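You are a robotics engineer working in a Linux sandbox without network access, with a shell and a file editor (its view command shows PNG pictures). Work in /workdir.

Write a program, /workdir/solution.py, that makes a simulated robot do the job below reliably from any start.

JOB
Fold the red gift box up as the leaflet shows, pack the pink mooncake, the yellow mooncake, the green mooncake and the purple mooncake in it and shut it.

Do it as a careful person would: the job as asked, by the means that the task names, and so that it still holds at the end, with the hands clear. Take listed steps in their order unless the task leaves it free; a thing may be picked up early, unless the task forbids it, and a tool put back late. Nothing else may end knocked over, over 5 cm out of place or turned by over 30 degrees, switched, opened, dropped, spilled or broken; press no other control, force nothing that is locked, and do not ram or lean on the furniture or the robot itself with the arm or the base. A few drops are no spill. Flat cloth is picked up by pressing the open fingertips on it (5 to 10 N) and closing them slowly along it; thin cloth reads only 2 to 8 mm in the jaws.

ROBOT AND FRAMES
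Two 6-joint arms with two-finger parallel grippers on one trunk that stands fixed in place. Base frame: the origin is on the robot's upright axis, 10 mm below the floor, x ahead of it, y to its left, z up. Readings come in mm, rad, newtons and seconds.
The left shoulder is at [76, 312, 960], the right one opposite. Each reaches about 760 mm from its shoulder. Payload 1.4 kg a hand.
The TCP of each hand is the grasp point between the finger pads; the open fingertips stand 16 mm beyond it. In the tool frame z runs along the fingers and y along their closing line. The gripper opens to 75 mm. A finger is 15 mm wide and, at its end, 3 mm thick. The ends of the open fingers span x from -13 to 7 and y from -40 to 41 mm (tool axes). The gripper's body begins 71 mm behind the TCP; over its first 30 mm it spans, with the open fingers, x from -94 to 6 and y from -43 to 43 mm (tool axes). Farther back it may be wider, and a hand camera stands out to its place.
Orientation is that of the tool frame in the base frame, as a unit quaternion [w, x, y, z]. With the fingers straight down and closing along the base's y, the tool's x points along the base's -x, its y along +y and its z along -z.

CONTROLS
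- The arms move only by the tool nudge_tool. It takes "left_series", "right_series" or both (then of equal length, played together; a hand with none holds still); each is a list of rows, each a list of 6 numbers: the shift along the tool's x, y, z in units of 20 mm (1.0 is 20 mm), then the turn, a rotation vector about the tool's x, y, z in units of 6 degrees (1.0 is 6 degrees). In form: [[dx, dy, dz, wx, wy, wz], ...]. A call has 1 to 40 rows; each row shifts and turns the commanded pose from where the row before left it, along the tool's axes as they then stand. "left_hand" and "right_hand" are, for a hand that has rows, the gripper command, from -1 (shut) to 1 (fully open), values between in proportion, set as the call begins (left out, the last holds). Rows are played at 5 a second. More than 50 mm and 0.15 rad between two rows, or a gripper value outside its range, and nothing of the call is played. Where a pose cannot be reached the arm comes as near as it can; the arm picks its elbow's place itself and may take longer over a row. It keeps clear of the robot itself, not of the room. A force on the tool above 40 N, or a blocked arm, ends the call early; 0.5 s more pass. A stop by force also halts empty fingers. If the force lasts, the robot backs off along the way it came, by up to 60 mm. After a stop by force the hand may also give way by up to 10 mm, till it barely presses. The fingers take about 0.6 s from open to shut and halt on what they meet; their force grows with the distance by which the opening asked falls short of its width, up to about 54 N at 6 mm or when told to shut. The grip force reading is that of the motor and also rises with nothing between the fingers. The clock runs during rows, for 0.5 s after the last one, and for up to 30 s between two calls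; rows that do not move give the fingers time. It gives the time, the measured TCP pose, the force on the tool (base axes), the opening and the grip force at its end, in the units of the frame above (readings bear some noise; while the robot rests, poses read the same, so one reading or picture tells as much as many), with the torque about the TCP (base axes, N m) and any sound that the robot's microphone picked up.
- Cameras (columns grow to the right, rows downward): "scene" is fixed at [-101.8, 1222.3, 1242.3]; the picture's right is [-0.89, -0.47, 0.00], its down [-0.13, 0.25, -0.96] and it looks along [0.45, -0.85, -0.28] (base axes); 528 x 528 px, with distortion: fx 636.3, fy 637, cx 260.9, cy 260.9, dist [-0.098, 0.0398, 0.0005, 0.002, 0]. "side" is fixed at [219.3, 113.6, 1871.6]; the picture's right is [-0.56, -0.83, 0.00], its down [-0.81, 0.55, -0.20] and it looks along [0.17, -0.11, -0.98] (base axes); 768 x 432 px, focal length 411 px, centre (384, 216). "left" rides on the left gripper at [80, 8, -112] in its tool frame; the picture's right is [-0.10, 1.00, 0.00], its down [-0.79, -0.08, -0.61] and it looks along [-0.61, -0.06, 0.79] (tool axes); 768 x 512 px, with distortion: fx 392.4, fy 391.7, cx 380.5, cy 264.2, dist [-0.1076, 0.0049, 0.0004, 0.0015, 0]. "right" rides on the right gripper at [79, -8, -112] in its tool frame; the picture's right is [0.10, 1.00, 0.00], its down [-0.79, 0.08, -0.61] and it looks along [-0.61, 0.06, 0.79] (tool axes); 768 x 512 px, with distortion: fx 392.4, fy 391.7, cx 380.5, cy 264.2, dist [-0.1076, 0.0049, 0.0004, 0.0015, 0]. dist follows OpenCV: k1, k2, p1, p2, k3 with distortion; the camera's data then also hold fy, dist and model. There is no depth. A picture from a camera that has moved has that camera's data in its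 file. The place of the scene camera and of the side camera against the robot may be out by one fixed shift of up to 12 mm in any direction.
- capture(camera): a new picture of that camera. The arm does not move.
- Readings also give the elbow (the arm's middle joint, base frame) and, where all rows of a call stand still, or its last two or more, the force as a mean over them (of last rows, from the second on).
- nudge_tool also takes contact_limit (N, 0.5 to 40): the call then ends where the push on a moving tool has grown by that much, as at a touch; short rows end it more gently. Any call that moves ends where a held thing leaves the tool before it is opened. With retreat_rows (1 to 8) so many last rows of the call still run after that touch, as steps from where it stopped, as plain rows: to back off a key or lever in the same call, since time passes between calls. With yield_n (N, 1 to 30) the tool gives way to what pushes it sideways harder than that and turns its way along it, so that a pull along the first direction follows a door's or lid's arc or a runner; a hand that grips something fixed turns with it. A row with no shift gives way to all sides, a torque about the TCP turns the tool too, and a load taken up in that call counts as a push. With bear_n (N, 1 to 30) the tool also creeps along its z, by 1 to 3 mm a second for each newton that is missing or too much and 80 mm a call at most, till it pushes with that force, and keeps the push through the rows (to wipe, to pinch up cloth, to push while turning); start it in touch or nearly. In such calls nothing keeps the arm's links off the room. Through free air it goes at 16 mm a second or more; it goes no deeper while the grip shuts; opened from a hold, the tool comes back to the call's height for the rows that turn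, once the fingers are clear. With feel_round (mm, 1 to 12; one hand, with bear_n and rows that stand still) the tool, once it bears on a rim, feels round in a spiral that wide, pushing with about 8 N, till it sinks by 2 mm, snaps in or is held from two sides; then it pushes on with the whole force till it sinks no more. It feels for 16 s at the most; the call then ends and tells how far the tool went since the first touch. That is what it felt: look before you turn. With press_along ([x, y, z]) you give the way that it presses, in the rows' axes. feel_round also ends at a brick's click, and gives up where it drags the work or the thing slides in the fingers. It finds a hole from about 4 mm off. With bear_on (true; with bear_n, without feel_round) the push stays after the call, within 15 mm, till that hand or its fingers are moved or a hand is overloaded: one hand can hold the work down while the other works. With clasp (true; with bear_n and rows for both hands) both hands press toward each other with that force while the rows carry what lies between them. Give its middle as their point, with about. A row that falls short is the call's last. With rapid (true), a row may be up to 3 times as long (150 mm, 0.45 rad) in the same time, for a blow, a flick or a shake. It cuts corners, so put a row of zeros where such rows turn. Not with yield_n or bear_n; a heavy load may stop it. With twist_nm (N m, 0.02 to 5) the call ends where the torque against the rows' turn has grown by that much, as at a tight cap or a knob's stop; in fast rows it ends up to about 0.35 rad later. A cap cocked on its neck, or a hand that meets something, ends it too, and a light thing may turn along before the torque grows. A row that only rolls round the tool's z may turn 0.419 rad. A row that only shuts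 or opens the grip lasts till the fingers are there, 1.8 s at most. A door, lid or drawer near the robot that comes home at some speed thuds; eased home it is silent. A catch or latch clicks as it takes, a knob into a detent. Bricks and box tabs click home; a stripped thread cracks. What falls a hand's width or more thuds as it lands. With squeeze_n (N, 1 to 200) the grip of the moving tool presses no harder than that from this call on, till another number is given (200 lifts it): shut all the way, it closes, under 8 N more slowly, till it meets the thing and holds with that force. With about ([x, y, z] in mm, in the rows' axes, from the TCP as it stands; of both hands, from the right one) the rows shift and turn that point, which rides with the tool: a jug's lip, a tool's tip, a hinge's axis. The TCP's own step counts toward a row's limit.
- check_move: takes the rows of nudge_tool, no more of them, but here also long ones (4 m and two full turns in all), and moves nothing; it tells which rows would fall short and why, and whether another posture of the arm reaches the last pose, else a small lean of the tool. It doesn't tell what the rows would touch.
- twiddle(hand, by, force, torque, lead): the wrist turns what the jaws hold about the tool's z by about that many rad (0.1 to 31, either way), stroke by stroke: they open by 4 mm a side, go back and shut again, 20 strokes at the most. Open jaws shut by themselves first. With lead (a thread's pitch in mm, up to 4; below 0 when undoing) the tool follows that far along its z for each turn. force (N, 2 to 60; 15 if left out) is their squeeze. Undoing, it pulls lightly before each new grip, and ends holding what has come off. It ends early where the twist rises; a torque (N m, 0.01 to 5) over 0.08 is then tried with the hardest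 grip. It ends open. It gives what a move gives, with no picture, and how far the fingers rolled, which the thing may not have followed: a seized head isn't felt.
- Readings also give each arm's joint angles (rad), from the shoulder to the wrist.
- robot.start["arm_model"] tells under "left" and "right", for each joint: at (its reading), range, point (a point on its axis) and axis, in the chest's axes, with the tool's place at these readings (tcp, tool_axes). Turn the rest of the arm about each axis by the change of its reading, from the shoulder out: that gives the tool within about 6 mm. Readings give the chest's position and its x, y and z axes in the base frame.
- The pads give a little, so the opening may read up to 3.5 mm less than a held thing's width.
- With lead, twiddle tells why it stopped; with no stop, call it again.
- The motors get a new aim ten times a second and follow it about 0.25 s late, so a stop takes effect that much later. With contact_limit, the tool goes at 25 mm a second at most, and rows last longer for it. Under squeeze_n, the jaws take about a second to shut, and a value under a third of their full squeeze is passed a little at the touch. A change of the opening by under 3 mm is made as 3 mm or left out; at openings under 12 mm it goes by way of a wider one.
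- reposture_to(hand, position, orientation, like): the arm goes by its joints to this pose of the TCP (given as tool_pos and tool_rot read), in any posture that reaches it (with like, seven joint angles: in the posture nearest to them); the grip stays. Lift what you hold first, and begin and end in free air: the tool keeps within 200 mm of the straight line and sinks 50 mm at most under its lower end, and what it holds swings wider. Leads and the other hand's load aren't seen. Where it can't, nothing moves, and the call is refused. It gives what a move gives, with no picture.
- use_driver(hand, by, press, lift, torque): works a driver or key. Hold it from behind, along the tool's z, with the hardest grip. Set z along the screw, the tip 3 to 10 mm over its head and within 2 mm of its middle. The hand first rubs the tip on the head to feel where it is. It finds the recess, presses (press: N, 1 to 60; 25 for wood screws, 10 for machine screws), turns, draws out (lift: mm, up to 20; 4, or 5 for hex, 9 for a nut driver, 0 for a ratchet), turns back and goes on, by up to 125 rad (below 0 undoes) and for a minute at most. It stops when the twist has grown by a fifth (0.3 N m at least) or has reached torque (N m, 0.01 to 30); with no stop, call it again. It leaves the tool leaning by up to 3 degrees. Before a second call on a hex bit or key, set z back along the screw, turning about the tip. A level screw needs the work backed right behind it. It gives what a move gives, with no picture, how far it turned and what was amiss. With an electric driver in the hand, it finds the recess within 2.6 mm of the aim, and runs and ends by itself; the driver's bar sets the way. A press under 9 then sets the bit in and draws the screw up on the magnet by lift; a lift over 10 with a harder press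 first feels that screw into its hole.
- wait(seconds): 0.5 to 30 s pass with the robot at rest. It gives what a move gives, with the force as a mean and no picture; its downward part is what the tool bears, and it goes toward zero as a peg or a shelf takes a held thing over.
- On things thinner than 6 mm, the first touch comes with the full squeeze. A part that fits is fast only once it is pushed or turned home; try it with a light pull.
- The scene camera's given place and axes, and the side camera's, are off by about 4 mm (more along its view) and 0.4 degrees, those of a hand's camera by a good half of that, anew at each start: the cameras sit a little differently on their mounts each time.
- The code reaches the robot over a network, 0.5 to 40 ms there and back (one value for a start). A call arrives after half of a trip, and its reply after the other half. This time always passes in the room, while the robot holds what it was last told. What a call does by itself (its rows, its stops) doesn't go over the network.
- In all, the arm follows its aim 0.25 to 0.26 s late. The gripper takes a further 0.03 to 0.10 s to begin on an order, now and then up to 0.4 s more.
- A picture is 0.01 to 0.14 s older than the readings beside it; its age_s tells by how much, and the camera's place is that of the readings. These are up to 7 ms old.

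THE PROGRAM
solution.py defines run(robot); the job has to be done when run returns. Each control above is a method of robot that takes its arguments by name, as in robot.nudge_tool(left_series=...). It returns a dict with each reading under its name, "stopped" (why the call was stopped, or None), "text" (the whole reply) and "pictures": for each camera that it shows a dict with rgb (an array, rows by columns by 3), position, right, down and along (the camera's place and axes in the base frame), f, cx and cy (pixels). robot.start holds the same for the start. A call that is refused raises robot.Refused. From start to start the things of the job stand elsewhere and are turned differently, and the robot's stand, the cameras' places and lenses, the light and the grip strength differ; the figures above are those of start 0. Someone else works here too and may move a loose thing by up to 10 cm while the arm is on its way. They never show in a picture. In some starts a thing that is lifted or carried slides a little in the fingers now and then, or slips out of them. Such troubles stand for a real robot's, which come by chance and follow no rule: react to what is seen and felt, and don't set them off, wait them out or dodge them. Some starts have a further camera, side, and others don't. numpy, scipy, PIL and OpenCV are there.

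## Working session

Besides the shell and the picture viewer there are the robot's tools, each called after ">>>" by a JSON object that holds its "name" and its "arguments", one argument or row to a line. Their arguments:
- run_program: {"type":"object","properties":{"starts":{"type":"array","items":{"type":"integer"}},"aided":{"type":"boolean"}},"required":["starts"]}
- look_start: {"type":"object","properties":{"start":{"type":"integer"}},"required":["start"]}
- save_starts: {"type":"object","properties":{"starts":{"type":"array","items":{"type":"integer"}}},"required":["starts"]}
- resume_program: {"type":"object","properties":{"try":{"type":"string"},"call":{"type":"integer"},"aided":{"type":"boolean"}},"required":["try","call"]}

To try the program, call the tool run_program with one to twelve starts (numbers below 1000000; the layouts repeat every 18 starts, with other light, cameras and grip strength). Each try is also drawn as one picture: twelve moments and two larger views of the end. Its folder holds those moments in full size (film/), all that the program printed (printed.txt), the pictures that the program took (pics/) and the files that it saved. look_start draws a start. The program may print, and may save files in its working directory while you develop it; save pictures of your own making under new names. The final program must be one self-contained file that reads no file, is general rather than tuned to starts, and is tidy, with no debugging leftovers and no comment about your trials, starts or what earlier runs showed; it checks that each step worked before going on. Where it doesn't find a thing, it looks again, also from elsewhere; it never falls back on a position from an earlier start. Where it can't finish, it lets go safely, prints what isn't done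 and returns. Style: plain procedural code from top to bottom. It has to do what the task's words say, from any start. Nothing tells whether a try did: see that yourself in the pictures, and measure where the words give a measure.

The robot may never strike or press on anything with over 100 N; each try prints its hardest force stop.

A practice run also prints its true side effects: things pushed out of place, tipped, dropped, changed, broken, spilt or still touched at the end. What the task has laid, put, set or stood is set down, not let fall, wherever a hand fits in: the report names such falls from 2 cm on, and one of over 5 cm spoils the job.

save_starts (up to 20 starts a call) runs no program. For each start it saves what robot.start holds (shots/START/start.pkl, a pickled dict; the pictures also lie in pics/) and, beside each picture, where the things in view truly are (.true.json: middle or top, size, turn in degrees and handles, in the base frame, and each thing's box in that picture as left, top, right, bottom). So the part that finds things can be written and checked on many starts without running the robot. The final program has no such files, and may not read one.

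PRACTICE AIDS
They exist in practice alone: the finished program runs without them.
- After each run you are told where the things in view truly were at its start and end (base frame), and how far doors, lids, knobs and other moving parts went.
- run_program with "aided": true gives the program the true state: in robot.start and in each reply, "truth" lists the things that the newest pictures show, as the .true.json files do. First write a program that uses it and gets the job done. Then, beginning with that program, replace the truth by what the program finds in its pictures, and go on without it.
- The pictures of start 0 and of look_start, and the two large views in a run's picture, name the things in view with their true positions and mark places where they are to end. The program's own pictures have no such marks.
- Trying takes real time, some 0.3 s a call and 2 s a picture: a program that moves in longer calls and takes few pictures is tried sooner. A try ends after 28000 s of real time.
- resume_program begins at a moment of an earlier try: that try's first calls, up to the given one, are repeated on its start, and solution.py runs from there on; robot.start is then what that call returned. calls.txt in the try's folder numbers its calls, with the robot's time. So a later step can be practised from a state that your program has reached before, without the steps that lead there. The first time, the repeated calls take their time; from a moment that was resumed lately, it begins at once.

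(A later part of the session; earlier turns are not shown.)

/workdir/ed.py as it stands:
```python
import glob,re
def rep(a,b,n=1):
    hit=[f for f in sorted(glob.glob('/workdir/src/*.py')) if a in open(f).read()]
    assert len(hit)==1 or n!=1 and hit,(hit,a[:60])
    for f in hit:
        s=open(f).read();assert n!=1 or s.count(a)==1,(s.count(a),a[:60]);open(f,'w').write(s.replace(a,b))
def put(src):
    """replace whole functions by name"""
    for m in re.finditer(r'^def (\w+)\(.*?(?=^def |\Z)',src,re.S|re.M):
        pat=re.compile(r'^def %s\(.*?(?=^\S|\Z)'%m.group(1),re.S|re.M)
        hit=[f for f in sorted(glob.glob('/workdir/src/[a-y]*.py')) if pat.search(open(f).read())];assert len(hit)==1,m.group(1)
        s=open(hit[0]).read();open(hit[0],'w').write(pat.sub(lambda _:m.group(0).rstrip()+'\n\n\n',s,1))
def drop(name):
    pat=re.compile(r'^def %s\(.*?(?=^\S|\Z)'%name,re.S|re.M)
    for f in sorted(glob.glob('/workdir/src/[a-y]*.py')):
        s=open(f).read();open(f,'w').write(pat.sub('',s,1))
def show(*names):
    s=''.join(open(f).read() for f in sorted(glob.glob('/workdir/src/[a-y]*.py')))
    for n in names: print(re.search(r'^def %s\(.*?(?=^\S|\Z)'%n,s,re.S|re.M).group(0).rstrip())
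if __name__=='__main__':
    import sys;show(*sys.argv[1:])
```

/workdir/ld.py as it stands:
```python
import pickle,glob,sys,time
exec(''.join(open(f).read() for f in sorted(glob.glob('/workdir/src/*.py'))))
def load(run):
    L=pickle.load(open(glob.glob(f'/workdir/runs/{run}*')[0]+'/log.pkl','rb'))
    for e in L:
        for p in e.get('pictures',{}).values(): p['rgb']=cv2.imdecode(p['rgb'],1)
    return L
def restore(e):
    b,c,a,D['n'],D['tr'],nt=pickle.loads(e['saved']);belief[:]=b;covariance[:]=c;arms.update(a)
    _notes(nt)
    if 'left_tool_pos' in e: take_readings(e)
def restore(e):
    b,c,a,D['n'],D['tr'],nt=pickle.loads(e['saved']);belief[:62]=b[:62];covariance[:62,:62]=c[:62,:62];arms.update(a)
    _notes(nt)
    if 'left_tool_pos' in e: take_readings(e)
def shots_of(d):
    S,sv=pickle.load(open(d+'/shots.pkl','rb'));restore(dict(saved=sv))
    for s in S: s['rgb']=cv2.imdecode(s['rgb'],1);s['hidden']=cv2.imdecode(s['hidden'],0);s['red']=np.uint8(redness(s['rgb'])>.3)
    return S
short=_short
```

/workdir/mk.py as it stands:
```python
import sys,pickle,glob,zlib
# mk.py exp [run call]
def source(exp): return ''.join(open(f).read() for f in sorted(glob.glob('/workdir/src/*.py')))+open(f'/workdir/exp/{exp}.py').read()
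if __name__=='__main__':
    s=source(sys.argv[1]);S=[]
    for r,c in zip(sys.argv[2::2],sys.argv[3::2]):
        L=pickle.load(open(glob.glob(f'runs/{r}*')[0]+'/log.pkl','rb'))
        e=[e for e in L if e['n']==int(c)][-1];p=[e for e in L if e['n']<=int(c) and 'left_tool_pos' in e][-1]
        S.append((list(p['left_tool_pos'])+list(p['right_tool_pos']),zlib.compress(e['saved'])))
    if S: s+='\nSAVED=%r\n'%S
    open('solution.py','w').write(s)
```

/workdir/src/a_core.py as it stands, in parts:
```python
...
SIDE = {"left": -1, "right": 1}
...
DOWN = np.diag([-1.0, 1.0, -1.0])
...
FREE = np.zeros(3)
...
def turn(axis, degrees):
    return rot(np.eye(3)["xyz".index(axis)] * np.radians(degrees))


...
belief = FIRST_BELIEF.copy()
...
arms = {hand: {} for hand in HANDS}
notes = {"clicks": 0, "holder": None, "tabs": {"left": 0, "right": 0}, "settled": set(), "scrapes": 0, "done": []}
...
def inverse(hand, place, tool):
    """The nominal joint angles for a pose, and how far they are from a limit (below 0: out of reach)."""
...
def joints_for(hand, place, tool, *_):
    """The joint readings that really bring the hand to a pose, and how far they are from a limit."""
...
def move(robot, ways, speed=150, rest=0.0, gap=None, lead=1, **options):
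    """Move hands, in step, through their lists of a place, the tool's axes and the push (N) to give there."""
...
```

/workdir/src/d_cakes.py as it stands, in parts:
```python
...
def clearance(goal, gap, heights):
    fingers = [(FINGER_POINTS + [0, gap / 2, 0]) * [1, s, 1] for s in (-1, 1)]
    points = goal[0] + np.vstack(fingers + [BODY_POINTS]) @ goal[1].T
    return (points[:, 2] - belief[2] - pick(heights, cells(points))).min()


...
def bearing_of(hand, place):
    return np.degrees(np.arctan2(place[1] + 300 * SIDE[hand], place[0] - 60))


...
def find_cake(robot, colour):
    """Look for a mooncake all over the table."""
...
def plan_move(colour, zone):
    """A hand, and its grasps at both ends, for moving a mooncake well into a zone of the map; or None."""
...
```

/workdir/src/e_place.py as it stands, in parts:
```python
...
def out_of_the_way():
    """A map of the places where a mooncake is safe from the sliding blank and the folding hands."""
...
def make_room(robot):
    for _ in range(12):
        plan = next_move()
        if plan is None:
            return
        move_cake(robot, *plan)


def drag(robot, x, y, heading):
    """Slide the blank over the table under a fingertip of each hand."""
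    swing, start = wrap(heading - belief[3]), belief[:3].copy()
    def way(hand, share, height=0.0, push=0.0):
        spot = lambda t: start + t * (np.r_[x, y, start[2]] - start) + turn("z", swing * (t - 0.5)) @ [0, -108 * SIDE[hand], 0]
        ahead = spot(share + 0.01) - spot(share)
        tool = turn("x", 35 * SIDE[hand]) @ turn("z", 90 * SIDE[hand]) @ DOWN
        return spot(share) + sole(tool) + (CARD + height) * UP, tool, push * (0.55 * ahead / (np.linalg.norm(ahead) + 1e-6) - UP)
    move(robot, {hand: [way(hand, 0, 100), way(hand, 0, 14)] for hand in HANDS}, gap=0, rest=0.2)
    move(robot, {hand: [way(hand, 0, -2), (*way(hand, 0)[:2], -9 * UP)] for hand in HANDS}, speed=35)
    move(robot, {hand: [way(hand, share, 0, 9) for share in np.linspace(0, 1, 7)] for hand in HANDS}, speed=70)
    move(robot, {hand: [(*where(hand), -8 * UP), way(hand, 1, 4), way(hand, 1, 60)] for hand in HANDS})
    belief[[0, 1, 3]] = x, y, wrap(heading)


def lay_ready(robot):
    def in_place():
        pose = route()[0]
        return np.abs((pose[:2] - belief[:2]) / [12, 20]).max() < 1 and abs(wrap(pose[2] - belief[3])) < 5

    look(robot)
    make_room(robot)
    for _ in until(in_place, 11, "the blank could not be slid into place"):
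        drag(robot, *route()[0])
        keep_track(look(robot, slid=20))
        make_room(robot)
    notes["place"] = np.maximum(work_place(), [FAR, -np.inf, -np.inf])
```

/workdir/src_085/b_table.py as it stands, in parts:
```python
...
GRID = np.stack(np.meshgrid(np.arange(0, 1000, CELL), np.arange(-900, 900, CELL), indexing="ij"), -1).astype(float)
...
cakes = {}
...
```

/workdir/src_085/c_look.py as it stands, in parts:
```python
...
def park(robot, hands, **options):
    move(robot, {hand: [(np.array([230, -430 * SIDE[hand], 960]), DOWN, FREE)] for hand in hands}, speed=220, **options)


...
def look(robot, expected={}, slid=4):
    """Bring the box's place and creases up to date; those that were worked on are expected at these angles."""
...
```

View /workdir/shots/109/pics/000_side.png

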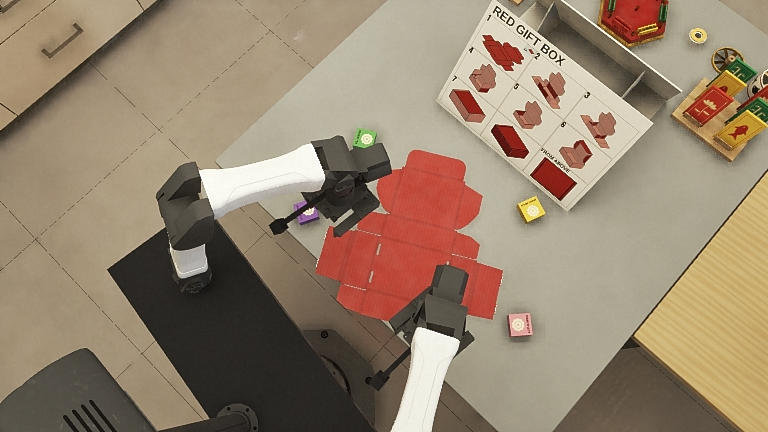

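```bash
cd /workdir && python3 - <<'E'
from ed import *
rep('''def drag(robot, x, y, heading):''','''def sweep_nearer(robot, colour):
    """With the side of the outstretched fingers, push a far mooncake inward and toward the robot."""
    hand = "left" if cakes[colour][1] > 0 else "right"
    s, bearing = SIDE[hand], bearing_of(hand, cakes[colour])
    mount = np.array([60, -300 * s, belief[2]])
    distance = np.linalg.norm((cakes[colour] - mount)[:2])

    def beside(aside, height):
        swing = turn("z", bearing + np.degrees(s * aside / distance))
        return mount + swing @ [min(distance + 8 - aside / 3, 747), 0, height], swing @ turn("y", -58) @ DOWN @ turn("z", 90 * s), FREE

    if min(clearance(beside(aside, 25), 0, notes["leaflet"]) for aside in (-55, 0, 50)) > 0:
        move(robot, {hand: [beside(-55, 120), beside(-55, 45)]}, gap=0, rest=0.2)
        move(robot, {hand: [beside(-55, 17), beside(-25, 17), beside(50, 17), beside(42, 45)]}, speed=35)
        move(robot, {hand: [beside(40, 120)]})
        park(robot, [hand])
        find_cake(robot, colour)


def drag(robot, x, y, heading):''')
rep('''    notes["place"] = np.maximum(''','''    for colour in 5 * list(cakes):
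        if np.hypot(cakes[colour][0] - 60, abs(cakes[colour][1]) - 300) > 620 and not plan_move(colour, out_of_the_way()):
            sweep_nearer(robot, colour)
            look(robot, slid=10)
            make_room(robot)
    notes["place"] = np.maximum(''')
E
python3 - <<'E'
from ld import *
L=load('086_start37');restore([e for e in L if e['n']==98][-1])
import ld
def mv(r,w,**k):
    for h,g in w.items():
        for x in g: print(x[0],x[1][:,0],'%.2f'%joints_for(h,*x)[1],'%.0f'%clearance(x,0,notes['leaflet']))
ld.move=mv;ld.find_cake=lambda *a:0
sweep_nearer(None,'yellow')
print([GRID[:,j][notes['leaflet'][:,j]>0][0] for j in range(164,200,6)])
E
./s 086_start37 "." 2000 130 | awk '$1+0>=55 && $1+0<=98 || /awk/' | grep -v "stand_b" | sed 's/e([^)]*)F([^)]*)//g' | tail -8
```

```text
[774.6 -82.3 869.6] [-0.3  1.  -0. ] 0.03 102
[774.6 -82.3 794.6] [-0.3  1.  -0. ] 0.04 27
[774.6 -82.3 766.6] [-0.3  1.  -0. ] 0.02 -1
[765.1 -53.4 766.6] [-0.3  0.9 -0. ] 0.02 -1
[719.3   9.  766.6] [-0.4  0.9 -0. ] 0.20 -1
[725.1   2.9 794.6] [-0.4  0.9 -0. ] 0.20 27
[726.5   1.4 869.6] [-0.4  0.9 -0. ] 0.18 102
[ 230 -430  960] [-1.  0.  0.] 0.24 210
[array([790., -80.]), array([790., -50.]), array([785., -20.]), array([780.,  10.]), array([775.,  40.]), array([775.,  70.])]
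awkward ['yellow']
90 drag l(108 7 16) r(108 -7 16)   
91 drag l(108 7 2) r(108 -7 2)   
92 drag l(113 9 2) r(100 -26 2) RGB=390,19,747/-89  
93 drag l(113 9 62) r(100 -26 62)   
98 LOOK (100 39 100 100) e(-0.7 0.2 -0.6)
awkward ['yellow']
98 STEP raising the back wall t=0 GM=556,353,758/-143 PM=343,392,758/-72 PM=559,-299,758/-1 RGB=390,19,747/-89 YM=751,-32,758/166
```

```bash
cd /workdir && python3 mk.py j && python3 -c "import solution"
```

```text
(no output)
```

>>> {"name": "run_program", "arguments": {
  "starts": [109,55,73],
  "aided": true
}}

```text
start 109: the program ran to its end; ended at 984 s after 566 calls; force stops 0; side effects: none; picture: runs/089_start109/film.png
truly, at the start (base frame, mm): red gift box middle [435.0, 36.0, 749.0], turned -54.0 degrees; pink mooncake middle [550.0, -213.0, 760.0], turned 55.0 degrees; red gift box inside top [438.0, 39.0, 751.0], turned -54.0 degrees; yellow mooncake middle [751.0, -32.0, 760.0], turned 166.0 degrees; green mooncake middle [556.0, 353.0, 760.0], turned -143.0 degrees; purple mooncake middle [336.0, 297.0, 760.0], turned -109.0 degrees; red gift box left inner wall middle [327.0, 183.0, 749.0], turned to 0.0 degrees (shut 90.0, open 0.0); red gift box left wall top middle [346.0, 157.0, 749.0], turned to 0.0 degrees (shut 90.0, open 0.0); red gift box left outer wall middle [365.0, 131.0, 749.0], turned to 0.0 degrees (shut 90.0, open 0.0); red gift box front wall middle [360.0, -19.0, 749.0], turned to 0.0 degrees (shut 90.0, open 0.0); red gift box left back ear middle [442.0, 182.0, 749.0], turned to 0.0 degrees (shut 90.0, open 0.0); red gift box right front ear middle [428.0, -110.0, 749.0], turned to -0.0 degrees (shut 90.0, open 0.0); red gift box left front ear middle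 [294.0, 73.0, 749.0], turned to -0.0 degrees (shut 90.0, open 0.0); red gift box left lid wing middle [527.0, 226.0, 749.0], turned to 0.0 degrees (shut 90.0, open 0.0); red gift box right outer wall middle [505.0, -58.0, 749.0], turned to 0.0 degrees (shut 90.0, open 0.0); red gift box back wall middle [510.0, 91.0, 749.0], turned to -0.0 degrees (shut 90.0, open 0.0)
truly, at the end (base frame, mm): red gift box middle [394.0, 35.0, 749.0], turned -86.0 degrees; red gift box left wall top middle [388.0, 119.0, 808.0], turned to 80.2 degrees (shut 90.0, open 0.0); red gift box left outer wall middle [387.0, 123.0, 778.0], turned to 89.6 degrees (shut 90.0, open 0.0); red gift box left inner wall middle [388.0, 116.0, 780.0], turned to 99.0 degrees (shut 90.0, open 0.0); red gift box right wall top middle [400.0, -50.0, 808.0], turned to 80.2 degrees (shut 90.0, open 0.0)
truly, parts that move: red gift box left inner wall turns from 90 (shut) to 0 (open) degrees: 0 at the start, 0 to 109.5 on the way, 99 at the end; red gift box left wall top turns from 90 (shut) to 0 (open) degrees: 0 at the start, 0 to 97.8 on the way, 80.2 at the end; red gift box left outer wall turns from 90 (shut) to 0 (open) degrees: 0 at the start, -0.1 to 90.7 on the way, 89.6 at the end; red gift box front wall turns from 90 (shut) to 0 (open) degrees: 0 at the start, 0 to 127.3 on the way, 89.1 at the end; red gift box left back ear turns from 90 (shut) to 0 (open) degrees: 0 at the start, -40.2 to 135.1 on the way, 89.6 at the end; red gift box right front ear turns from 90 (shut) to 0 (open) degrees: -0 at the start, -0 to 153.7 on the way, 89.6 at the end; red gift box left front ear turns from 90 (shut) to 0 (open) degrees: -0 at the start, -0 to 155.9 on the way, 89.6 at the end; red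 gift box left lid wing turns from 90 (shut) to 0 (open) degrees: 0 at the start, 0 to 172 on the way, 96.9 at the end

start 55: the program ran to its end; ended at 988 s after 566 calls; force stops 0; side effects: none; picture: runs/089_start55/film.png
truly, at the start (base frame, mm): red gift box middle [333.0, -282.0, 747.0], turned -99.0 degrees; pink mooncake middle [238.0, -540.0, 758.0], turned 10.0 degrees; red gift box inside top [337.0, -283.0, 749.0], turned -99.0 degrees; yellow mooncake middle [509.0, -553.0, 758.0], turned 121.0 degrees; green mooncake middle [643.0, -143.0, 758.0], turned 172.0 degrees; purple mooncake middle [448.0, -28.0, 758.0], turned -154.0 degrees; red gift box front wall middle [242.0, -268.0, 747.0], turned to 0.0 degrees (shut 90.0, open 0.0); red gift box right front ear middle [226.0, -380.0, 747.0], turned to -0.0 degrees (shut 90.0, open 0.0); red gift box right outer wall middle [316.0, -398.0, 747.0], turned to 0.0 degrees (shut 90.0, open 0.0); red gift box left front ear middle [260.0, -156.0, 747.0], turned to -0.0 degrees (shut 90.0, open 0.0); red gift box right wall top middle [311.0, -430.0, 747.0], turned to 0.0 degrees (shut 90.0, open 0.0); red gift box left outer wall middle [351.0, -166.0, 747.0], turned to 0.0 degrees (shut 90.0, open 0.0); red gift box back wall middle [425.0, -296.0, 747.0], turned to -0.0 degrees (shut 90.0, open 0.0); red gift box right inner wall middle [306.0, -462.0, 747.0], turned to 0.0 degrees (shut 90.0, open 0.0); red gift box left wall top middle [356.0, -134.0, 747.0], turned to 0.0 degrees (shut 90.0, open 0.0); red gift box right back ear middle [407.0, -408.0, 747.0], turned to 0.0 degrees (shut 90.0, open 0.0)
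truly, at the end (base frame, mm): red gift box middle [456.0, -168.0, 747.0], turned -86.0 degrees; red gift box right wall top middle [462.0, -253.0, 805.0], turned to 87.5 degrees (shut 90.0, open 0.0); red gift box right outer wall middle [462.0, -256.0, 776.0], turned to 89.5 degrees (shut 90.0, open 0.0); red gift box right inner wall middle [462.0, -249.0, 777.0], turned to 91.8 degrees (shut 90.0, open 0.0); red gift box right lid wing middle [461.0, -241.0, 782.0], turned to 97.9 degrees (shut 90.0, open 0.0); red gift box front wall middle [392.0, -172.0, 776.0], turned to 89.8 degrees (shut 90.0, open 0.0); red gift box tuck flap middle [395.0, -172.0, 775.0], turned to 88.0 degrees (shut 90.0, open 0.0); red gift box lid middle [457.0, -168.0, 803.0], turned to 91.5 degrees (shut 90.0, open 0.0); red gift box back wall middle [520.0, -163.0, 776.0], turned to 90.6 degrees (shut 90.0, open 0.0); red gift box left wall top middle [451.0, -83.0, 806.0], turned to 80.1 degrees (shut 90.0, open 0.0)
truly, parts that move: red gift box front wall turns from 90 (shut) to 0 (open) degrees: 0 at the start, 0 to 127.4 on the way, 89.8 at the end; red gift box right front ear turns from 90 (shut) to 0 (open) degrees: -0 at the start, -0 to 150.3 on the way, 89.6 at the end; red gift box right outer wall turns from 90 (shut) to 0 (open) degrees: 0 at the start, 0 to 90.5 on the way, 89.5 at the end; red gift box left front ear turns from 90 (shut) to 0 (open) degrees: -0 at the start, -0 to 153.3 on the way, 89.6 at the end; red gift box right wall top turns from 90 (shut) to 0 (open) degrees: 0 at the start, 0 to 98.7 on the way, 87.5 at the end; red gift box left outer wall turns from 90 (shut) to 0 (open) degrees: 0 at the start, 0 to 90.6 on the way, 89.6 at the end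; red gift box back wall turns from 90 (shut) to 0 (open) degrees: -0 at the start, -0 to 148.2 on the way, 90.6 at the end; red gift box right inner wall turns from 90 (shut) to 0 (open) degrees: 0 at the start, 0 to 109.8 on the way, 91.8 at the end
Trouble: a hand could not get to where it was sent

start 73: the program ran to its end; ended at 921 s after 551 calls; force stops 0; side effects: none; picture: runs/089_start73/film.png
truly, at the start (base frame, mm): red gift box middle [333.0, -282.0, 748.0], turned -99.0 degrees; pink mooncake middle [238.0, -540.0, 758.0], turned 10.0 degrees; red gift box inside top [337.0, -283.0, 749.0], turned -99.0 degrees; yellow mooncake middle [509.0, -553.0, 758.0], turned 121.0 degrees; green mooncake middle [643.0, -143.0, 758.0], turned 172.0 degrees; purple mooncake middle [448.0, -28.0, 758.0], turned -154.0 degrees; red gift box right front ear middle [226.0, -380.0, 748.0], turned to -0.0 degrees (shut 90.0, open 0.0); red gift box right outer wall middle [316.0, -398.0, 748.0], turned to 0.0 degrees (shut 90.0, open 0.0); red gift box front wall middle [242.0, -268.0, 748.0], turned to 0.0 degrees (shut 90.0, open 0.0); red gift box right wall top middle [311.0, -430.0, 748.0], turned to 0.0 degrees (shut 90.0, open 0.0); red gift box right inner wall middle [306.0, -462.0, 748.0], turned to 0.0 degrees (shut 90.0, open 0.0); red gift box right back ear middle [407.0, -408.0, 748.0], turned to 0.0 degrees (shut 90.0, open 0.0); red gift box back wall middle [425.0, -296.0, 748.0], turned to -0.0 degrees (shut 90.0, open 0.0); red gift box left front ear middle [260.0, -156.0, 748.0], turned to -0.0 degrees (shut 90.0, open 0.0); red gift box left outer wall middle [351.0, -166.0, 748.0], turned to 0.0 degrees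 (shut 90.0, open 0.0); red gift box left wall top middle [356.0, -134.0, 748.0], turned to 0.0 degrees (shut 90.0, open 0.0)
truly, at the end (base frame, mm): red gift box middle [436.0, -124.0, 748.0], turned -91.0 degrees; red gift box right wall top middle [434.0, -209.0, 806.0], turned to 80.8 degrees (shut 90.0, open 0.0); red gift box right outer wall middle [434.0, -213.0, 777.0], turned to 89.6 degrees (shut 90.0, open 0.0); red gift box right inner wall middle [434.0, -205.0, 778.0], turned to 98.4 degrees (shut 90.0, open 0.0); red gift box right lid wing middle [434.0, -199.0, 782.0], turned to 96.3 degrees (shut 90.0, open 0.0); red gift box front wall middle [371.0, -123.0, 776.0], turned to 89.1 degrees (shut 90.0, open 0.0); red gift box tuck flap middle [374.0, -123.0, 776.0], turned to 88.7 degrees (shut 90.0, open 0.0); red gift box lid middle [436.0, -124.0, 803.0], turned to 90.8 degrees (shut 90.0, open 0.0); red gift box back wall middle [499.0, -125.0, 777.0], turned to 91.3 degrees (shut 90.0, open 0.0)
truly, parts that move: red gift box right front ear turns from 90 (shut) to 0 (open) degrees: -0 at the start, -0 to 150.8 on the way, 89.6 at the end; red gift box right outer wall turns from 90 (shut) to 0 (open) degrees: 0 at the start, -0.1 to 90.7 on the way, 89.6 at the end; red gift box front wall turns from 90 (shut) to 0 (open) degrees: 0 at the start, 0 to 126.9 on the way, 89.1 at the end; red gift box right wall top turns from 90 (shut) to 0 (open) degrees: 0 at the start, 0 to 99.5 on the way, 80.8 at the end; red gift box right inner wall turns from 90 (shut) to 0 (open) degrees: 0 at the start, 0 to 109.7 on the way, 98.4 at the end; red gift box right back ear turns from 90 (shut) to 0 (open) degrees: 0 at the start, -26.6 to 142.4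 on the way, 89.6 at the end; red gift box back wall turns from 90 (shut) to 0 (open) degrees: -0 at the start, -0 to 147.4 on the way, 91.3 at the end; red gift box left front ear turns from 90 (shut) to 0 (open) degrees: -0 at the start, -0 to 156.3 on the way, 89.6 at the end
Trouble: a hand could not get to where it was sent
Trouble: a hand could not get to where it was sent
Trouble: a hand could not get to where it was sent
```

```bash
cd /workdir && cat > q <<'E'
#!/bin/bash
python3 sm.py $1 | sed -E 's/ [0-9]+:([LR][BF]E[-0-9+]+,?)+//g; s/(left|right) hand out of reach, approached as far as the arm can[^*]*/OOR \1 /g; s/MISHAP a hand could not get to where it was sent//g' | cut -c1-700
E
cat > w <<'E'
#!/bin/bash
# w run from to [full]
awk -v a=$2 -v b=$3 '{n=$1+0; if(n>0)k=n} k>=a && k<=b' runs/$1*/out.txt | grep -v "stand_b\|look_ar\| park" | if [ -z "$4" ]; then sed 's/e([^)]*)F([^)]*)//g'; else cat; fi | sed 's/ hand out of reach, approached as far as the arm can//; s/  */ /g' | cut -c1-170
E
chmod +x q w; ./q 089; grep -h -B2 -A1 "SOUND.*reach" runs/089*/out.txt | sed 's/ hand out of reach, approached as far as the arm can//' | cut -c1-160;  grep -h "^END" runs/089*/out.txt runs/086*/out.txt | sed 's/BL=[^ ]*//' | grep -o "[GPY]M=[^ ]*\|RGB=[^ ]*" | paste - - - - -; grep "sweep\|awkw" runs/089_start109/out.txt | cut -c1-120
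```

```text
109 |0 |55 |167 |215 |233 |251 |300 |333 c, c c, c |390 ye! |466 519:RLW55+15 530:RLW55+16 |543 t=984 L=91 LIW=99 LLW=97 RIW=99 RLW=97 TF=89
55 |0 |43 |100 |134 |152 |169 |218 OOR left ** |268 322:LWT70+11,LIW109-11,LBE90-8 c, c c, c 383:RWT88-8 |383 391:RWT88-8 407:RWT88-8 **PACKED pink True False ye! 430:RWT88-8 448:RWT88-8 466:RWT88-8 |466 475:RWT88-8 486:RWT88-8 496:RWT88-8 508:RWT88-8 519:RWT88-8,RLW55+37 530:RWT88-8,RLW55+39 540:RWT88-8 |543 548:RWT88-8 565:RWT88-8 t=988 L=92 LIW=99 LLW=98 RIW=92 RLW=98 TF=88
73 |0 |43 |86 |119 |137 |154 |203 OOR left **REFUSED it found no way there; nothing moved **REFUSED it found no way there; nothing moved ** **REFUSED it found no way there; nothing moved **REFUSED it found no way there; nothing moved |249 c, c 294:L-41+24 c, c 310:L-41+22,e(-7.6 -1.5 1.1) |310 OOR left ** ye! |434 OOR left ** |524 t=921 L=91 LIW=96 LLW=96 RIW=98 RLW=96 TF=89
235 grip r (0, 25) (44 -65 28) g2.4/25  
236 clasp l(44 -69 29)e(-4 4 1)F(0 2 5)g2.7/25   
   SOUND ["left: row 1 (row 1: the arm can't take that pose from this posture; short by 0.0 mm and 0.07 rad)"]
239 clasp l(41 -65 30)e(0 0 0)F(1 0 0)g44.5/0   
--
220 grip r (0, 25) (42 -65 28) g2.5/25  
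221 clasp l(42 -71 29)e(-2 5 2)F(1 2 6)g2.8/26   
   SOUND ["left: row 1 (row 1: the arm can't take that pose from this posture; short by 0.0 mm and 0.07 rad)"]
REFUSED it found no way there; nothing moved
--
310 STEP packing the mooncakes t=0 BL=719,-532,879/-127 BW=87 FW=87 GM=442,-632,758/139 L=-41 LBE=90 LFE=90 LIW=96 LLW=1 LOW=90 LWT=83 PM=238,-540,758/10 PM=421
311 clasp l(54 -67 11)e(-3 4 5)F(0 2 4)g2.5/25 RGB=437,-128,763/-94t12  
   SOUND ["left: row 1 (row 1: the arm can't take that pose from this posture; short by 0.0 mm and 0.087 rad)"]
314 clasp l(51 -62 18)e(0 0 0)F(0 -1 0)g45.1/0 RGB=433,-126,748/-95  
--
508 LOOK (99 100 100) e(1.5 -0.6 0.0) L=-5-1 RLW=98+0
509 clasp l(48 -70 30)e(-3 4 2)F(-1 0 4)g2.8/26   
   SOUND ["left: row 1 (row 1: the arm can't take that pose from this posture; short by 0.0 mm and 0.07 rad)"]
512 clasp l(46 -66 31)e(0 0 0)F(-1 1 1)g45.0/0   
GM=420,68,763/-177	PM=361,65,763/-175	PM=428,7,763/5	RGB=394,35,749/-86	YM=372,0,763/-85
GM=487,-131,761/-175	PM=430,-137,761/-176	PM=488,-196,761/95	RGB=456,-168,747/-86	YM=439,-200,761/-175
GM=470,-90,761/-180	PM=414,-92,761/178	PM=467,-155,761/89	RGB=436,-124,748/-91	YM=412,-157,761/179
GM=556,353,758/-143	PM=343,392,758/-72	PM=415,-13,761/2	RGB=384,17,747/-89	YM=751,-32,758/166
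GM=447,34,752/178	PM=394,37,752/89	PM=449,-25,752/-90	RGB=414,5,738/-91	YM=393,-26,752/-179
GM=437,40,755/-91	PM=380,45,755/-4	PM=428,-21,755/-90	RGB=399,10,741/-91	YM=370,-22,755/-91
GM=438,37,759/175	PM=388,42,759/175	PM=439,-25,759/88	RGB=406,8,746/-93	YM=385,-22,759/93
GM=429,32,763/2	PM=374,31,763/176	PM=427,-29,763/-177	RGB=397,0,750/-88	YM=377,-33,763/-83
GM=430,27,764/-180	PM=374,29,764/-89	PM=430,-31,764/3	RGB=400,-2,751/-89	YM=382,-32,764/3
GM=443,25,758/-89	PM=393,27,758/-4	PM=447,-33,758/-178	RGB=412,-4,744/-88	YM=394,-36,758/-86
GM=421,34,746/-3	PM=372,39,746/-4	PM=418,-27,746/-90	RGB=392,4,732/-92	YM=364,-30,746/-2
GM=442,33,748/-2	PM=387,33,748/176	PM=435,-32,748/88	RGB=406,0,735/-91	YM=380,-33,748/179
GM=430,20,749/86	PM=374,24,749/86	PM=426,-40,749/87	RGB=398,-10,735/-94	YM=377,-39,760/-93t32
awkward ['pink', 'yellow', 'purple']
awkward ['pink', 'yellow']
awkward ['yellow']
awkward ['yellow']
awkward ['yellow']
101 sweep_n r(123 375 42)e(-1 -2 2)F(1 -6 1)LIM0.02 BL=885,132,880/-82  
102 sweep_n r(34 334 42)e(-1 -3 -8)F(0 0 -1)LIM0.01 YM=741,-12,760/168  
103 sweep_n r(36 336 117)e(-3 1 2)F(0 0 0)   
awkward ['yellow']
115 sweep_n r(101 369 42)e(-2 -1 4)F(2 -5 1)LIM0.02   
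116 sweep_n r(15 323 42)e(-2 -1 -5)F(-1 1 -1)LIM0.01 YM=726,10,760/175  
117 sweep_n r(16 324 117)e(-2 2 0)F(0 -2 0)   
awkward ['yellow']
129 sweep_n l(12 373 42)e(1 -3 -2)F(2 -6 1)   
130 sweep_n l(-63 303 42)e(1 -2 -7)F(-1 0 -2) YM=715,-58,760/-177  
131 sweep_n l(-61 305 117)e(-1 3 0)F(0 0 -1)   
awkward ['yellow']
143 sweep_n r(144 357 42)e(-1 -3 -1)F(0 -4 2)   
144 sweep_n r(59 298 42)e(-2 -1 -6)F(-1 1 -2) RGB=377,32,749/-76 YM=673,8,760/-157  
145 sweep_n r(60 299 117)e(-2 3 5)F(0 -1 0)   
awkward ['yellow']
awkward []
```

```bash
cd /workdir && python3 - <<'E'
from ld import *
np.set_printoptions(precision=3)
for r,ns in (('089_start55',(219,220,222,223,235,236,237)),('089_start73',(311,312,509,510))):
  L=load(r)
  for n in ns:
    es=[e for e in L if e['n']==n and 'left_tool_pos' in e]
    if es: restore(es[-1]);a=arms['left'];print(n,np.array(es[-1]['left_joint angles']),a['joints'][5],inverse('left',*a['told'])[0],a['aim'][5])
print([ (j['range']) for j in L[0]['arm_model']['left']['joints']] if 'joints' in L[0]['arm_model']['left'] else L[0]['arm_model']['left'].keys())
E
./w 086_start53 345 375 f
```

```text
219 [ 0.826  0.775  0.     1.564  0.339  1.094 -0.792] -0.7907029162248155 [ 0.823  0.863  1.618  0.467  1.17  -0.79 ] -0.7947014250022512
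220 [ 0.826  0.775  0.     1.564  0.339  1.094 -0.792] -0.790852427543286 [ 0.823  0.863  1.618  0.467  1.17  -0.79 ] -0.7947014250022512
222 [ 0.822  0.693  0.     1.506  0.473  1.108 -0.791] -0.7902416026468093 [ 0.819  0.673  1.493  0.487  1.105 -0.785] -0.7949013773633796
223 [ 0.822  0.693  0.     1.506  0.48   1.115 -0.784] -0.7847715155796747 [ 0.819  0.673  1.493  0.487  1.105 -0.785] -0.7949013773633796
235 [ 0.824  0.771  0.     1.559  0.36   1.121 -0.784] -0.7821661422652755 [ 0.822  0.856  1.611  0.479  1.183 -0.781] -0.7854208801236736
236 [ 0.829  0.766  0.     1.557  0.353  1.119 -0.78 ] -0.7797815412235405 [ 0.835  0.777  1.571  0.388  1.137 -0.764] -0.7845088693742763
237 [ 0.826  0.764  0.     1.557  0.351  1.119 -0.782] -0.7825755519188008 [ 0.835  0.777  1.571  0.388  1.137 -0.764] -0.7845088693742762
311 [ 0.852  0.63   0.     1.953 -0.14   1.25  -0.789] -0.7892444794185173 [ 0.848  0.64   1.886 -0.021  1.235 -0.772] -0.7926920420005078
312 [ 0.85   0.628  0.     1.957 -0.147  1.257 -0.791] -0.7917864047642946 [ 0.848  0.64   1.886 -0.021  1.235 -0.772] -0.7926920420005077
509 [ 0.777  0.723  0.     1.639  0.295  1.096 -0.791] -0.7898719605961799 [ 0.777  0.735  1.651  0.329  1.115 -0.775] -0.7955535192728217
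510 [ 0.777  0.723  0.     1.639  0.293  1.096 -0.791] -0.7899409783922053 [ 0.777  0.735  1.651  0.329  1.115 -0.775] -0.7955535192728215
dict_keys(['at', 'range', 'point', 'axis', 'slides', 'tcp', 'tool_axes'])
345 grip r (64,) (401 -45 9) g63.6/0 
346 set_dow r(402 -39 128)e(3 4 1)F(1 0 -1)g63.6/0 
348 pack r(260 0 150)e(2 -14 -4)F(0 1 1)g63.6/0 
349 take_ca r(430 -47 78)e(0 -3 -1)F(0 0 1)g69.5/0 
 spot pink [-2.7 2.5 -0.3]
 spot pink [-0.1 0. 89.9]
353 take_ca r(400 -42 7)e(-1 -3 -1)F(0 0 1)g69.5/0 
354 grip r (0, 4, 2.4) (398 -45 5) g47.7/6 PM=316,-402,746/158 
355 lay_in r(240 0 60)e(-4 -3 -1)F(2 -1 0)g47.7/6 PM=367,-241,799/88t1 
356 lay_in r(32 31 45)e(4 -4 -4)F(3 -1 0)g47.7/7 PM=413,-44,782/86t1 
357 lay_in r(32 31 8)e(1 -3 1)F(1 -1 1)g47.7/6 PM=415,-42,749/86t1 
358 grip r (54,) (32 29 7) g53.6/0 
359 lay_in r(32 27 42)e(-4 0 -2)F(0 0 0)g53.6/0 
360 lay_in r(200 -20 120)e(-3 3 4)F(-1 2 0)g53.6/0 
365 LOOK (60 80 100 100) e(0.1 1.3 0.7)
 PACKED pink True True
366 pack r(260 0 150)e(-2 -3 1)F(0 2 0) 
367 take_ca r(584 93 85)e(3 -5 2)F(0 0 1)g69.7/0 
 spot yellow [-3.4 5.2 0.5]
 spot yellow [-0.4 0.3 -0.3]
371 take_ca r(594 97 8)e(0 -1 4)F(1 1 1)g69.7/0 
372 grip r (0, 4, 2.4) (594 96 10) g47.7/7 
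373 lay_in r(240 0 60)e(-4 -3 -1)F(0 3 -2)g47.7/7 YM=379,-242,794/-95 
374 lay_in r(32 -25 45)e(0 -1 -2)F(-1 -1 0)g47.7/5 YM=368,-39,777/-96t1 
375 lay_in r(32 -25 8)e(-1 -2 13)F(1 -2 10)g47.7/6 PM=420,-40,749/86 RGB=396,-9,735/-94 YM=371,-38,760/-94t31 
```

```bash
cd /workdir && ./w 089_start73 221 310 f | cut -c1-140 | grep -v "^[0-9]* grip" | head -70
```

```text
221 clasp l(42 -71 29)e(-2 5 2)F(1 2 6)g2.8/26 
 SOUND ["left: row 1 (row 1: the arm can't take that pose from this posture; short by 0.0 mm and 0.07 rad)"]
REFUSED it found no way there; nothing moved
REFUSED it found no way there; nothing moved
222 clasp l(40 -66 30)e(0 0 0)F(0 1 0)g44.5/0 
MISHAP a hand could not get to where it was sent
REFUSED it found no way there; nothing moved
REFUSED it found no way there; nothing moved
224 withdra r(43 -64 29)e(0 2 -1)F(-1 -1 -2)g22.6/0 FW=75 RGB=441,-136,748/-97 
225 withdra r(66 -61 120)e(-1 7 -1)F(-1 0 -1)g22.6/0 FW=71 RGB=445,-140,748/-93 
226 withdra l(40 -66 32)e(8 -16 -13)F(-2 3 -1)g64.6/0 FW=70 LFE=76 
227 withdra l(62 -69 123)e(6 -16 -17)F(0 0 0)g64.6/0 
232 LOOK (74 88 99 100) e(0.4 -0.2 -0.8) LFE=76+9
233 clasp r(44 -81 70)e(2 3 -3)F(0 0 2)g45.5/0 L=0 
234 clasp r(42 -70 30)e(2 -1 -3)F(0 0 1)g45.5/0 
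235 clasp r(42 -64 30)e(1 5 -3)F(0 -2 1)g2.5/34 FW=90 RGB=450,-143,748/-94 ROW=45 
237 bear_do r(44 -59 27)e(1 -1 -2)F(2 -1 14)g2.4/25 
238 outer_w l(220 -22 95)e(10 -20 -19)F(0 0 0) 
239 outer_w r(44 -59 69)e(4 8 -2)F(0 0 0)g2.4/25 FW=70 RGB=455,-148,769/-93t19 
240 outer_w l(211 -22 49)e(8 -18 -16)F(0 1 1) 
241 outer_w l(140 -22 40)e(32 -18 -16)F(19 -8 14) 
242 outer_w r(44 -59 27)e(3 3 0)F(1 0 4)g2.4/26 l(140 -22 40)e(30 -16 -17)F(14 -2 5) FW=89 LOW=2 RGB=454,-146,748/-93 
243 bear_do r(47 -57 27)e(2 -1 -2)F(2 -2 14)g2.4/26 
244 outer_w l(57 -22 98)e(6 -19 -5)F(8 -6 6) LBE=92 LFE=102 LOW=91 LWT=5 RGB=456,-149,748/-94 
245 outer_w l(211 -22 122)e(10 -14 -16)F(-1 1 -1) LFE=88 LOW=46 LWT=1 
249 LOOK (84 100 94) e(0.5 -0.4 -0.5) BW=73-0 LOW=46-0
249 STEP locking the side walls t=0 BL=719,-532,879/-127 BW=73 FW=89 GM=442,-632,758/139 LBE=79 LFE=88 LIW=1 LLW=1 LOW=46 LWT=1 PM=238,-540,
250 carry r(23 -101 27)e(1 8 -1)F(0 2 0)g2.4/26 RGB=433,-132,748/-96 
254 LOOK (70 100 95) e(0.6 -1.2 -0.3)
255 bear_do r(41 -67 26)e(3 -1 -2)F(3 -2 13)g2.4/26 
256 right_b l(45 124 95)e(18 -16 -12)F(5 -4 2)LIM-0.34 BW=83 RGB=437,-138,748/-99 
257 right_b l(45 75 112)e(9 -11 -23)F(-2 6 -2) BW=92 FW=92 L=3 LBE=88 RBE=88 RFE=88 RGB=434,-136,752/-98t4 
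258 right_b l(200 70 150)e(7 -16 -20)F(0 0 -1)LIM-0.01 BW=86 FW=89 RBE=82 RFE=85 RGB=435,-136,748/-98 
262 LOOK (48 100 98) e(0.5 -0.9 0.5) BW=86+1 LBE=88-7
263 inner_w r(42 -71 23)e(0 0 0)F(1 1 14)g2.4/26 
264 inner_w l(220 5 43)e(7 -20 -19)F(1 0 0)g52.2/0 LOW=44 
265 inner_w l(116 5 76)e(-1 -18 -12)F(1 0 -1)g52.1/0 LBE=90 LFE=90 LIW=4 LOW=90 LWT=6 
266 inner_w l(81 5 57)e(4 -16 -15)F(1 -1 5)g52.2/1 FW=87 LIW=23 LWT=93 
267 inner_w l(86 5 20)e(-8 -14 -11)F(1 -2 0)g52.4/1 LIW=49 LOW=88 
269 inner_w l(82 0 4)e(-2 -13 2)F(2 -4 6)g25.2/6 
 SOUND ['heard: click, click']
272 inner_w l(85 24 12)e(4 -24 -9)F(0 -1 5)g8.9/28 LIW=100 LWT=80 RGB=439,-139,749/-99t1 
273 inner_w l(89 -1 5)e(-1 -2 1)F(-6 8 2)g9.1/29 RGB=438,-138,752/-99t4 
275 inner_w l(150 -20 130)e(12 -10 -16)F(-1 3 0)g40.1/0 
279 LOOK (45 100 100) e(1.2 -0.5 -0.1) LOW=90+0 LWT=80-0 LIW=99+0
280 clasp l(44 -67 70)e(8 -19 -18)F(2 -2 0)g45.4/0 
281 clasp l(42 -66 30)e(4 -16 -12)F(0 0 2)g45.4/0 
282 clasp l(42 -64 30)e(3 -7 -11)F(0 -3 2)g2.4/40 
284 clasp r(45 -71 25)e(-2 2 0)F(-1 1 0)g2.6/22 
285 clasp r(45 -71 25)e(1 3 -1)F(0 1 -1)g45.2/0 RGB=434,-135,748/-97 
286 clasp r(195 -70 153)e(-1 5 -3)F(-1 -1 -1)g45.2/0 
287 bear_do l(46 -72 19)e(2 -8 -5)F(-1 1 20)g2.5/26 RGB=433,-135,752/-97t3 
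288 lean_li r(35 41 149)e(-1 -6 -11)F(1 -2 0) LIW=98 
289 lean_li r(35 127 128)e(-1 -4 -9)F(0 -4 1) L=-41 RGB=437,-132,750/-95t2 
290 lean_li r(150 0 160)e(2 7 2)F(0 0 -2) 
294 LOOK (50 100 100) e(-2.5 -0.7 -0.8) L=-41+24
295 inner_w l(48 -72 13)e(3 -4 -3)F(-1 0 19)g2.5/26 LWT=82 RGB=435,-132,758/-95t8 
296 inner_w r(220 5 43)e(-1 -2 -1)F(1 1 1)g51.7/0 
297 inner_w r(116 5 76)e(-6 1 2)F(2 0 -2)g51.6/0 RBE=90 RFE=90 RIW=3 ROW=90 RWT=5 
298 inner_w r(81 5 57)e(-1 4 -2)F(1 -2 5)g51.8/0 LIW=97 RGB=438,-129,757/-93t8 RIW=15 RWT=100 
299 inner_w r(86 5 20)e(-9 4 -1)F(0 -2 1)g51.9/1 RIW=54 
301 inner_w r(82 0 4)e(-8 9 12)F(0 -5 9)g26.9/6 
 SOUND ['heard: click, click']
304 inner_w r(81 9 16)e(0 0 -2)F(0 -1 -2)g9.8/4 
306 inner_w r(150 -20 130)e(6 12 -2)F(0 -3 -1)g39.8/0 RLW=13 
310 LOOK (10 80 95) e(-7.6 -1.5 1.1) L=-41+22 ROW=90+0 RWT=81-1 RIW=99+0
310 STEP packing the mooncakes t=0 BL=719,-532,879/-127 BW=87 FW=87 GM=442,-632,758/139 L=-41 LBE=90 LFE=90 LIW=96 LLW=1 LOW=90 LWT=83 PM=23
```

```bash
cd /workdir && python3 - <<'E'
from ld import *
L=load('089_start73')
for n in (220,221,222,223,224,225,226):
    es=[e for e in L if e['n']==n and 'left_tool_pos' in e]
    restore(es[-1]);a=arms['left'];B=turn('z',-belief[3])*np.array([[-1],[1],[1]])
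    print(n,B@(a['told'][0]-a['read'][0]),B@(a['read'][0]-belief[:3]),es[-1]['stopped'],[l[:200] for l in es[-1]['text'].splitlines() if 'short' in l])
E
./w 089_start55 218 240 f | cut -c1-140
```

```text
220 [ 51.2 -43.8 -59.6] [ 29.7 -67.8  36.2] None []
221 [  9.4 -14.6 -15.6] [ 27.2 -65.7  39.8] None []
222 [  8.9 -15.9 -16.5] [ 27.7 -64.4  40.7] None ["left hand out of reach, approached as far as the arm can: row 1 (row 1: the arm can't take that pose from this posture; short by 0.0 mm and 0.07 rad)"]
223 [0. 0. 0.] [ 27.7 -64.4  40.7] None []
224 [0. 0. 0.] [ 27.7 -64.4  40.7] None []
225 [0. 0. 0.] [ 27.7 -64.4  40.7] None []
226 [-11.2  19.8  27.4] [ 35.7 -80.4  30.3] None []
218 LOOK (99 98 100) e(0.1 0.8 -0.5) RFE=84+0 RBE=79+5
218 STEP raising the side walls t=0 BL=719,-532,878/-127 BW=72 FW=90 GM=439,-634,758/139 L=1 LBE=79 LFE=86 LLW=1 PM=238,-540,758/10 PM=416,-
219 bear_do l(43 -69 27)e(-1 -1 0)F(0 0 14)g2.7/25 
220 outer_w r(220 -22 95)e(1 -1 -2)F(0 1 0)LIM-0.09 
221 outer_w l(43 -69 69)e(1 2 0)F(0 -1 0)g2.7/26 FW=73 RGB=424,-144,768/-96t17 
222 outer_w r(211 -22 49)e(2 0 -1)F(-2 -2 1) 
223 outer_w r(140 -22 41)e(5 -3 -3)F(3 1 -2) RGB=424,-140,767/-96t17 ROW=2 
224 outer_w l(43 -69 27)e(2 3 4)F(1 0 1)g2.7/26 r(140 -22 41)e(2 -1 0)F(3 1 -1) FW=90 RGB=429,-143,749/-96t1 RIW=4 ROW=8 RWT=4 
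225 bear_do l(45 -66 31)e(2 -3 -3)F(-2 1 12)g2.7/26 
226 outer_w r(57 -22 98)e(5 -2 -2)F(6 1 0) RBE=91 RFE=90 RIW=2 ROW=90 
227 outer_w r(211 -22 123)e(1 3 -2)F(0 0 -1) RFE=87 ROW=47 RWT=1 
231 LOOK (97 98 100) e(0.3 0.6 0.0) BW=72+1 ROW=46+1 RFE=87-7 RBE=91-7
232 clasp r(44 -63 70)e(2 1 -1)F(0 1 3)g44.7/0 RBE=79 
233 clasp r(42 -64 30)e(3 -4 -2)F(1 0 2)g44.7/0 
234 clasp r(42 -64 30)e(2 0 -2)F(1 -1 1)g14.6/0 
235 grip r (0, 25) (44 -65 28) g2.4/25 
236 clasp l(44 -69 29)e(-4 4 1)F(0 2 5)g2.7/25 
 SOUND ["left: row 1 (row 1: the arm can't take that pose from this posture; short by 0.0 mm and 0.07 rad)"]
239 clasp l(41 -65 30)e(0 0 0)F(1 0 0)g44.5/0 
MISHAP a hand could not get to where it was sent
```

```bash
cd /workdir && for r in runs/08[569]*; do echo $r $(awk '/STEP raising the back/{f=1} /STEP raising the front/{f=0} f' $r/out.txt | grep -o "LOOK.*\|RLW=[0-9]* " | sed 's/LOOK.*) /|/; s/RLW=//'); done | cut -c6-; ./w 086_start48 99 114 f | cut -c1-120;  ./w 086_start52 115 130 f | cut -c1-120
```

```text
085_start18 4 13 20 29 32 6 9 |9+1 13 23 31 35 42 49 22 |22+1 24 |BW=48-1
085_start19 4 11 21 30 38 17 |17+0 24 22 19 |BW=47-1
085_start21 4 12 20 29 37 17 |17+0 21 19 |BW=48-1
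085_start22 5 13 22 30 33 40 13 |13+0 20 18 |BW=47+0
085_start25 5 14 22 29 33 39 13 |13+0 21 18 |BW=48-1
085_start26 4 12 22 27 32 8 |8+0 12 22 31 39 41 49 22 |22+1 24 |BW=48-1
085_start28 5 12 22 31 37 39 17 |17+0 21 20 |BW=47+0
085_start29 5 13 22 31 36 40 17 |17+1 20 |BW=48-1
085_start31 4 14 21 30 37 38 14 |14+0 21 18 |BW=48-1
085_start32 5 14 22 30 38 15 |15+1 23 21 19 |BW=46-0
086_start37 5 13 22 30 34 39 13 |13+0 21 18 |BW=48-1
086_start38 5 12 22 30 38 16 |16+0 21 18 |BW=47+0
086_start41 5 13 22 30 34 39 16 |16+0 21 18 |BW=47-0
086_start42 5 15 22 30 37 40 17 |17+0 21 19 |BW=49-1
086_start45 5 12 22 30 37 17 |17+0 23 20 18 |BW=49-1
086_start47 4 12 20 30 38 18 |18+1 21 19 |BW=49-0
086_start48 7 13 21 28 33 5 8 |8+0 16 22 30 36 42 48 22 |22+1 24 |BW=47-0
086_start51 5 12 22 28 33 38 15 |15+1 21 17 |BW=47-0
086_start52 5 13 22 27 32 8 |8-0 13 22 30 35 41 15 |15-0 20 18 |BW=49-0
086_start53 4 13 22 32 40 15 |15+0 21 |BW=48-1
089_start109 6 13 19 27 30 7 |8-0 13 20 29 34 13 |13-0 21 17 15 |BW=46-0
089_start55 4 12 22 29 38 14 |14+1 20 |BW=47-1
089_start73 4 12 20 29 36 39 14 |14+1 21 18 |BW=47-1
99 curl_wi r(98 195 14)e(0 2 1)F(0 0 1)g68.2/0 
100 curl_wi r(98 194 -1)e(0 2 1)F(0 0 1)g68.2/0 
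101 curl_wi r(98 196 1)e(2 -10 -12)F(-3 3 13)g67.9/0 
102 curl_wi r(98 196 1)e(-1 -6 -9)F(0 2 14)g67.9/0 
103 curl_wi r(98 196 1)e(1 -7 -9)F(1 3 15)g56.9/8 
104 curl_wi r(92 196 4)e(5 -7 -9)F(4 0 18)g54.2/9 RLW=7 
105 curl_wi r(90 196 7)e(5 -7 -10)F(4 1 19)g54.2/8 RLW=13 
106 curl_wi r(90 196 11)e(5 -6 -11)F(3 2 19)g52.3/8 RLW=21 
107 curl_wi r(87 196 14)e(7 -5 -11)F(5 1 19)g47.6/7 RLW=28 
108 curl_wi r(84 196 15)e(9 -3 -12)F(5 2 22)g44.5/9 RLW=33 
109 curl_wi r(84 196 15)e(14 -5 -7)F(4 0 8)g49.5/0 RLW=5 
110 let_go r(123 191 58)e(-1 4 0)F(-3 3 0)g50.3/0 RLW=8 
115 curl_wi r(98 195 14)e(-2 0 2)F(-1 0 1)g67.9/0 
116 curl_wi r(99 195 -1)e(1 0 3)F(-1 0 2)g67.9/0 
117 curl_wi r(100 195 1)e(3 -7 -8)F(-3 3 16)g67.7/0 
118 curl_wi r(100 195 1)e(0 -4 -5)F(1 0 16)g67.7/0 
119 curl_wi r(100 195 1)e(0 -5 -5)F(1 0 16)g59.9/10 
120 curl_wi r(96 195 4)e(2 -4 -5)F(5 -3 22)g59.8/8 RLW=5 
121 curl_wi r(96 195 8)e(2 -4 -6)F(3 -3 22)g59.4/6 RLW=13 
122 curl_wi r(94 195 11)e(1 -4 -7)F(4 -2 21)g58.1/9 RLW=22 
123 curl_wi r(92 195 15)e(5 -4 -8)F(2 1 21)g48.1/0 RLW=27 
124 curl_wi r(86 195 16)e(8 -3 -7)F(6 1 22)g44.6/10 LOW=-4 LWT=9 RLW=32 
125 curl_wi r(86 195 15)e(11 -1 -3)F(3 1 8)g50.0/0 RLW=8 
126 let_go r(123 194 63)e(1 3 1)F(-2 2 0)g50.6/0 LOW=0 LWT=0 
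```

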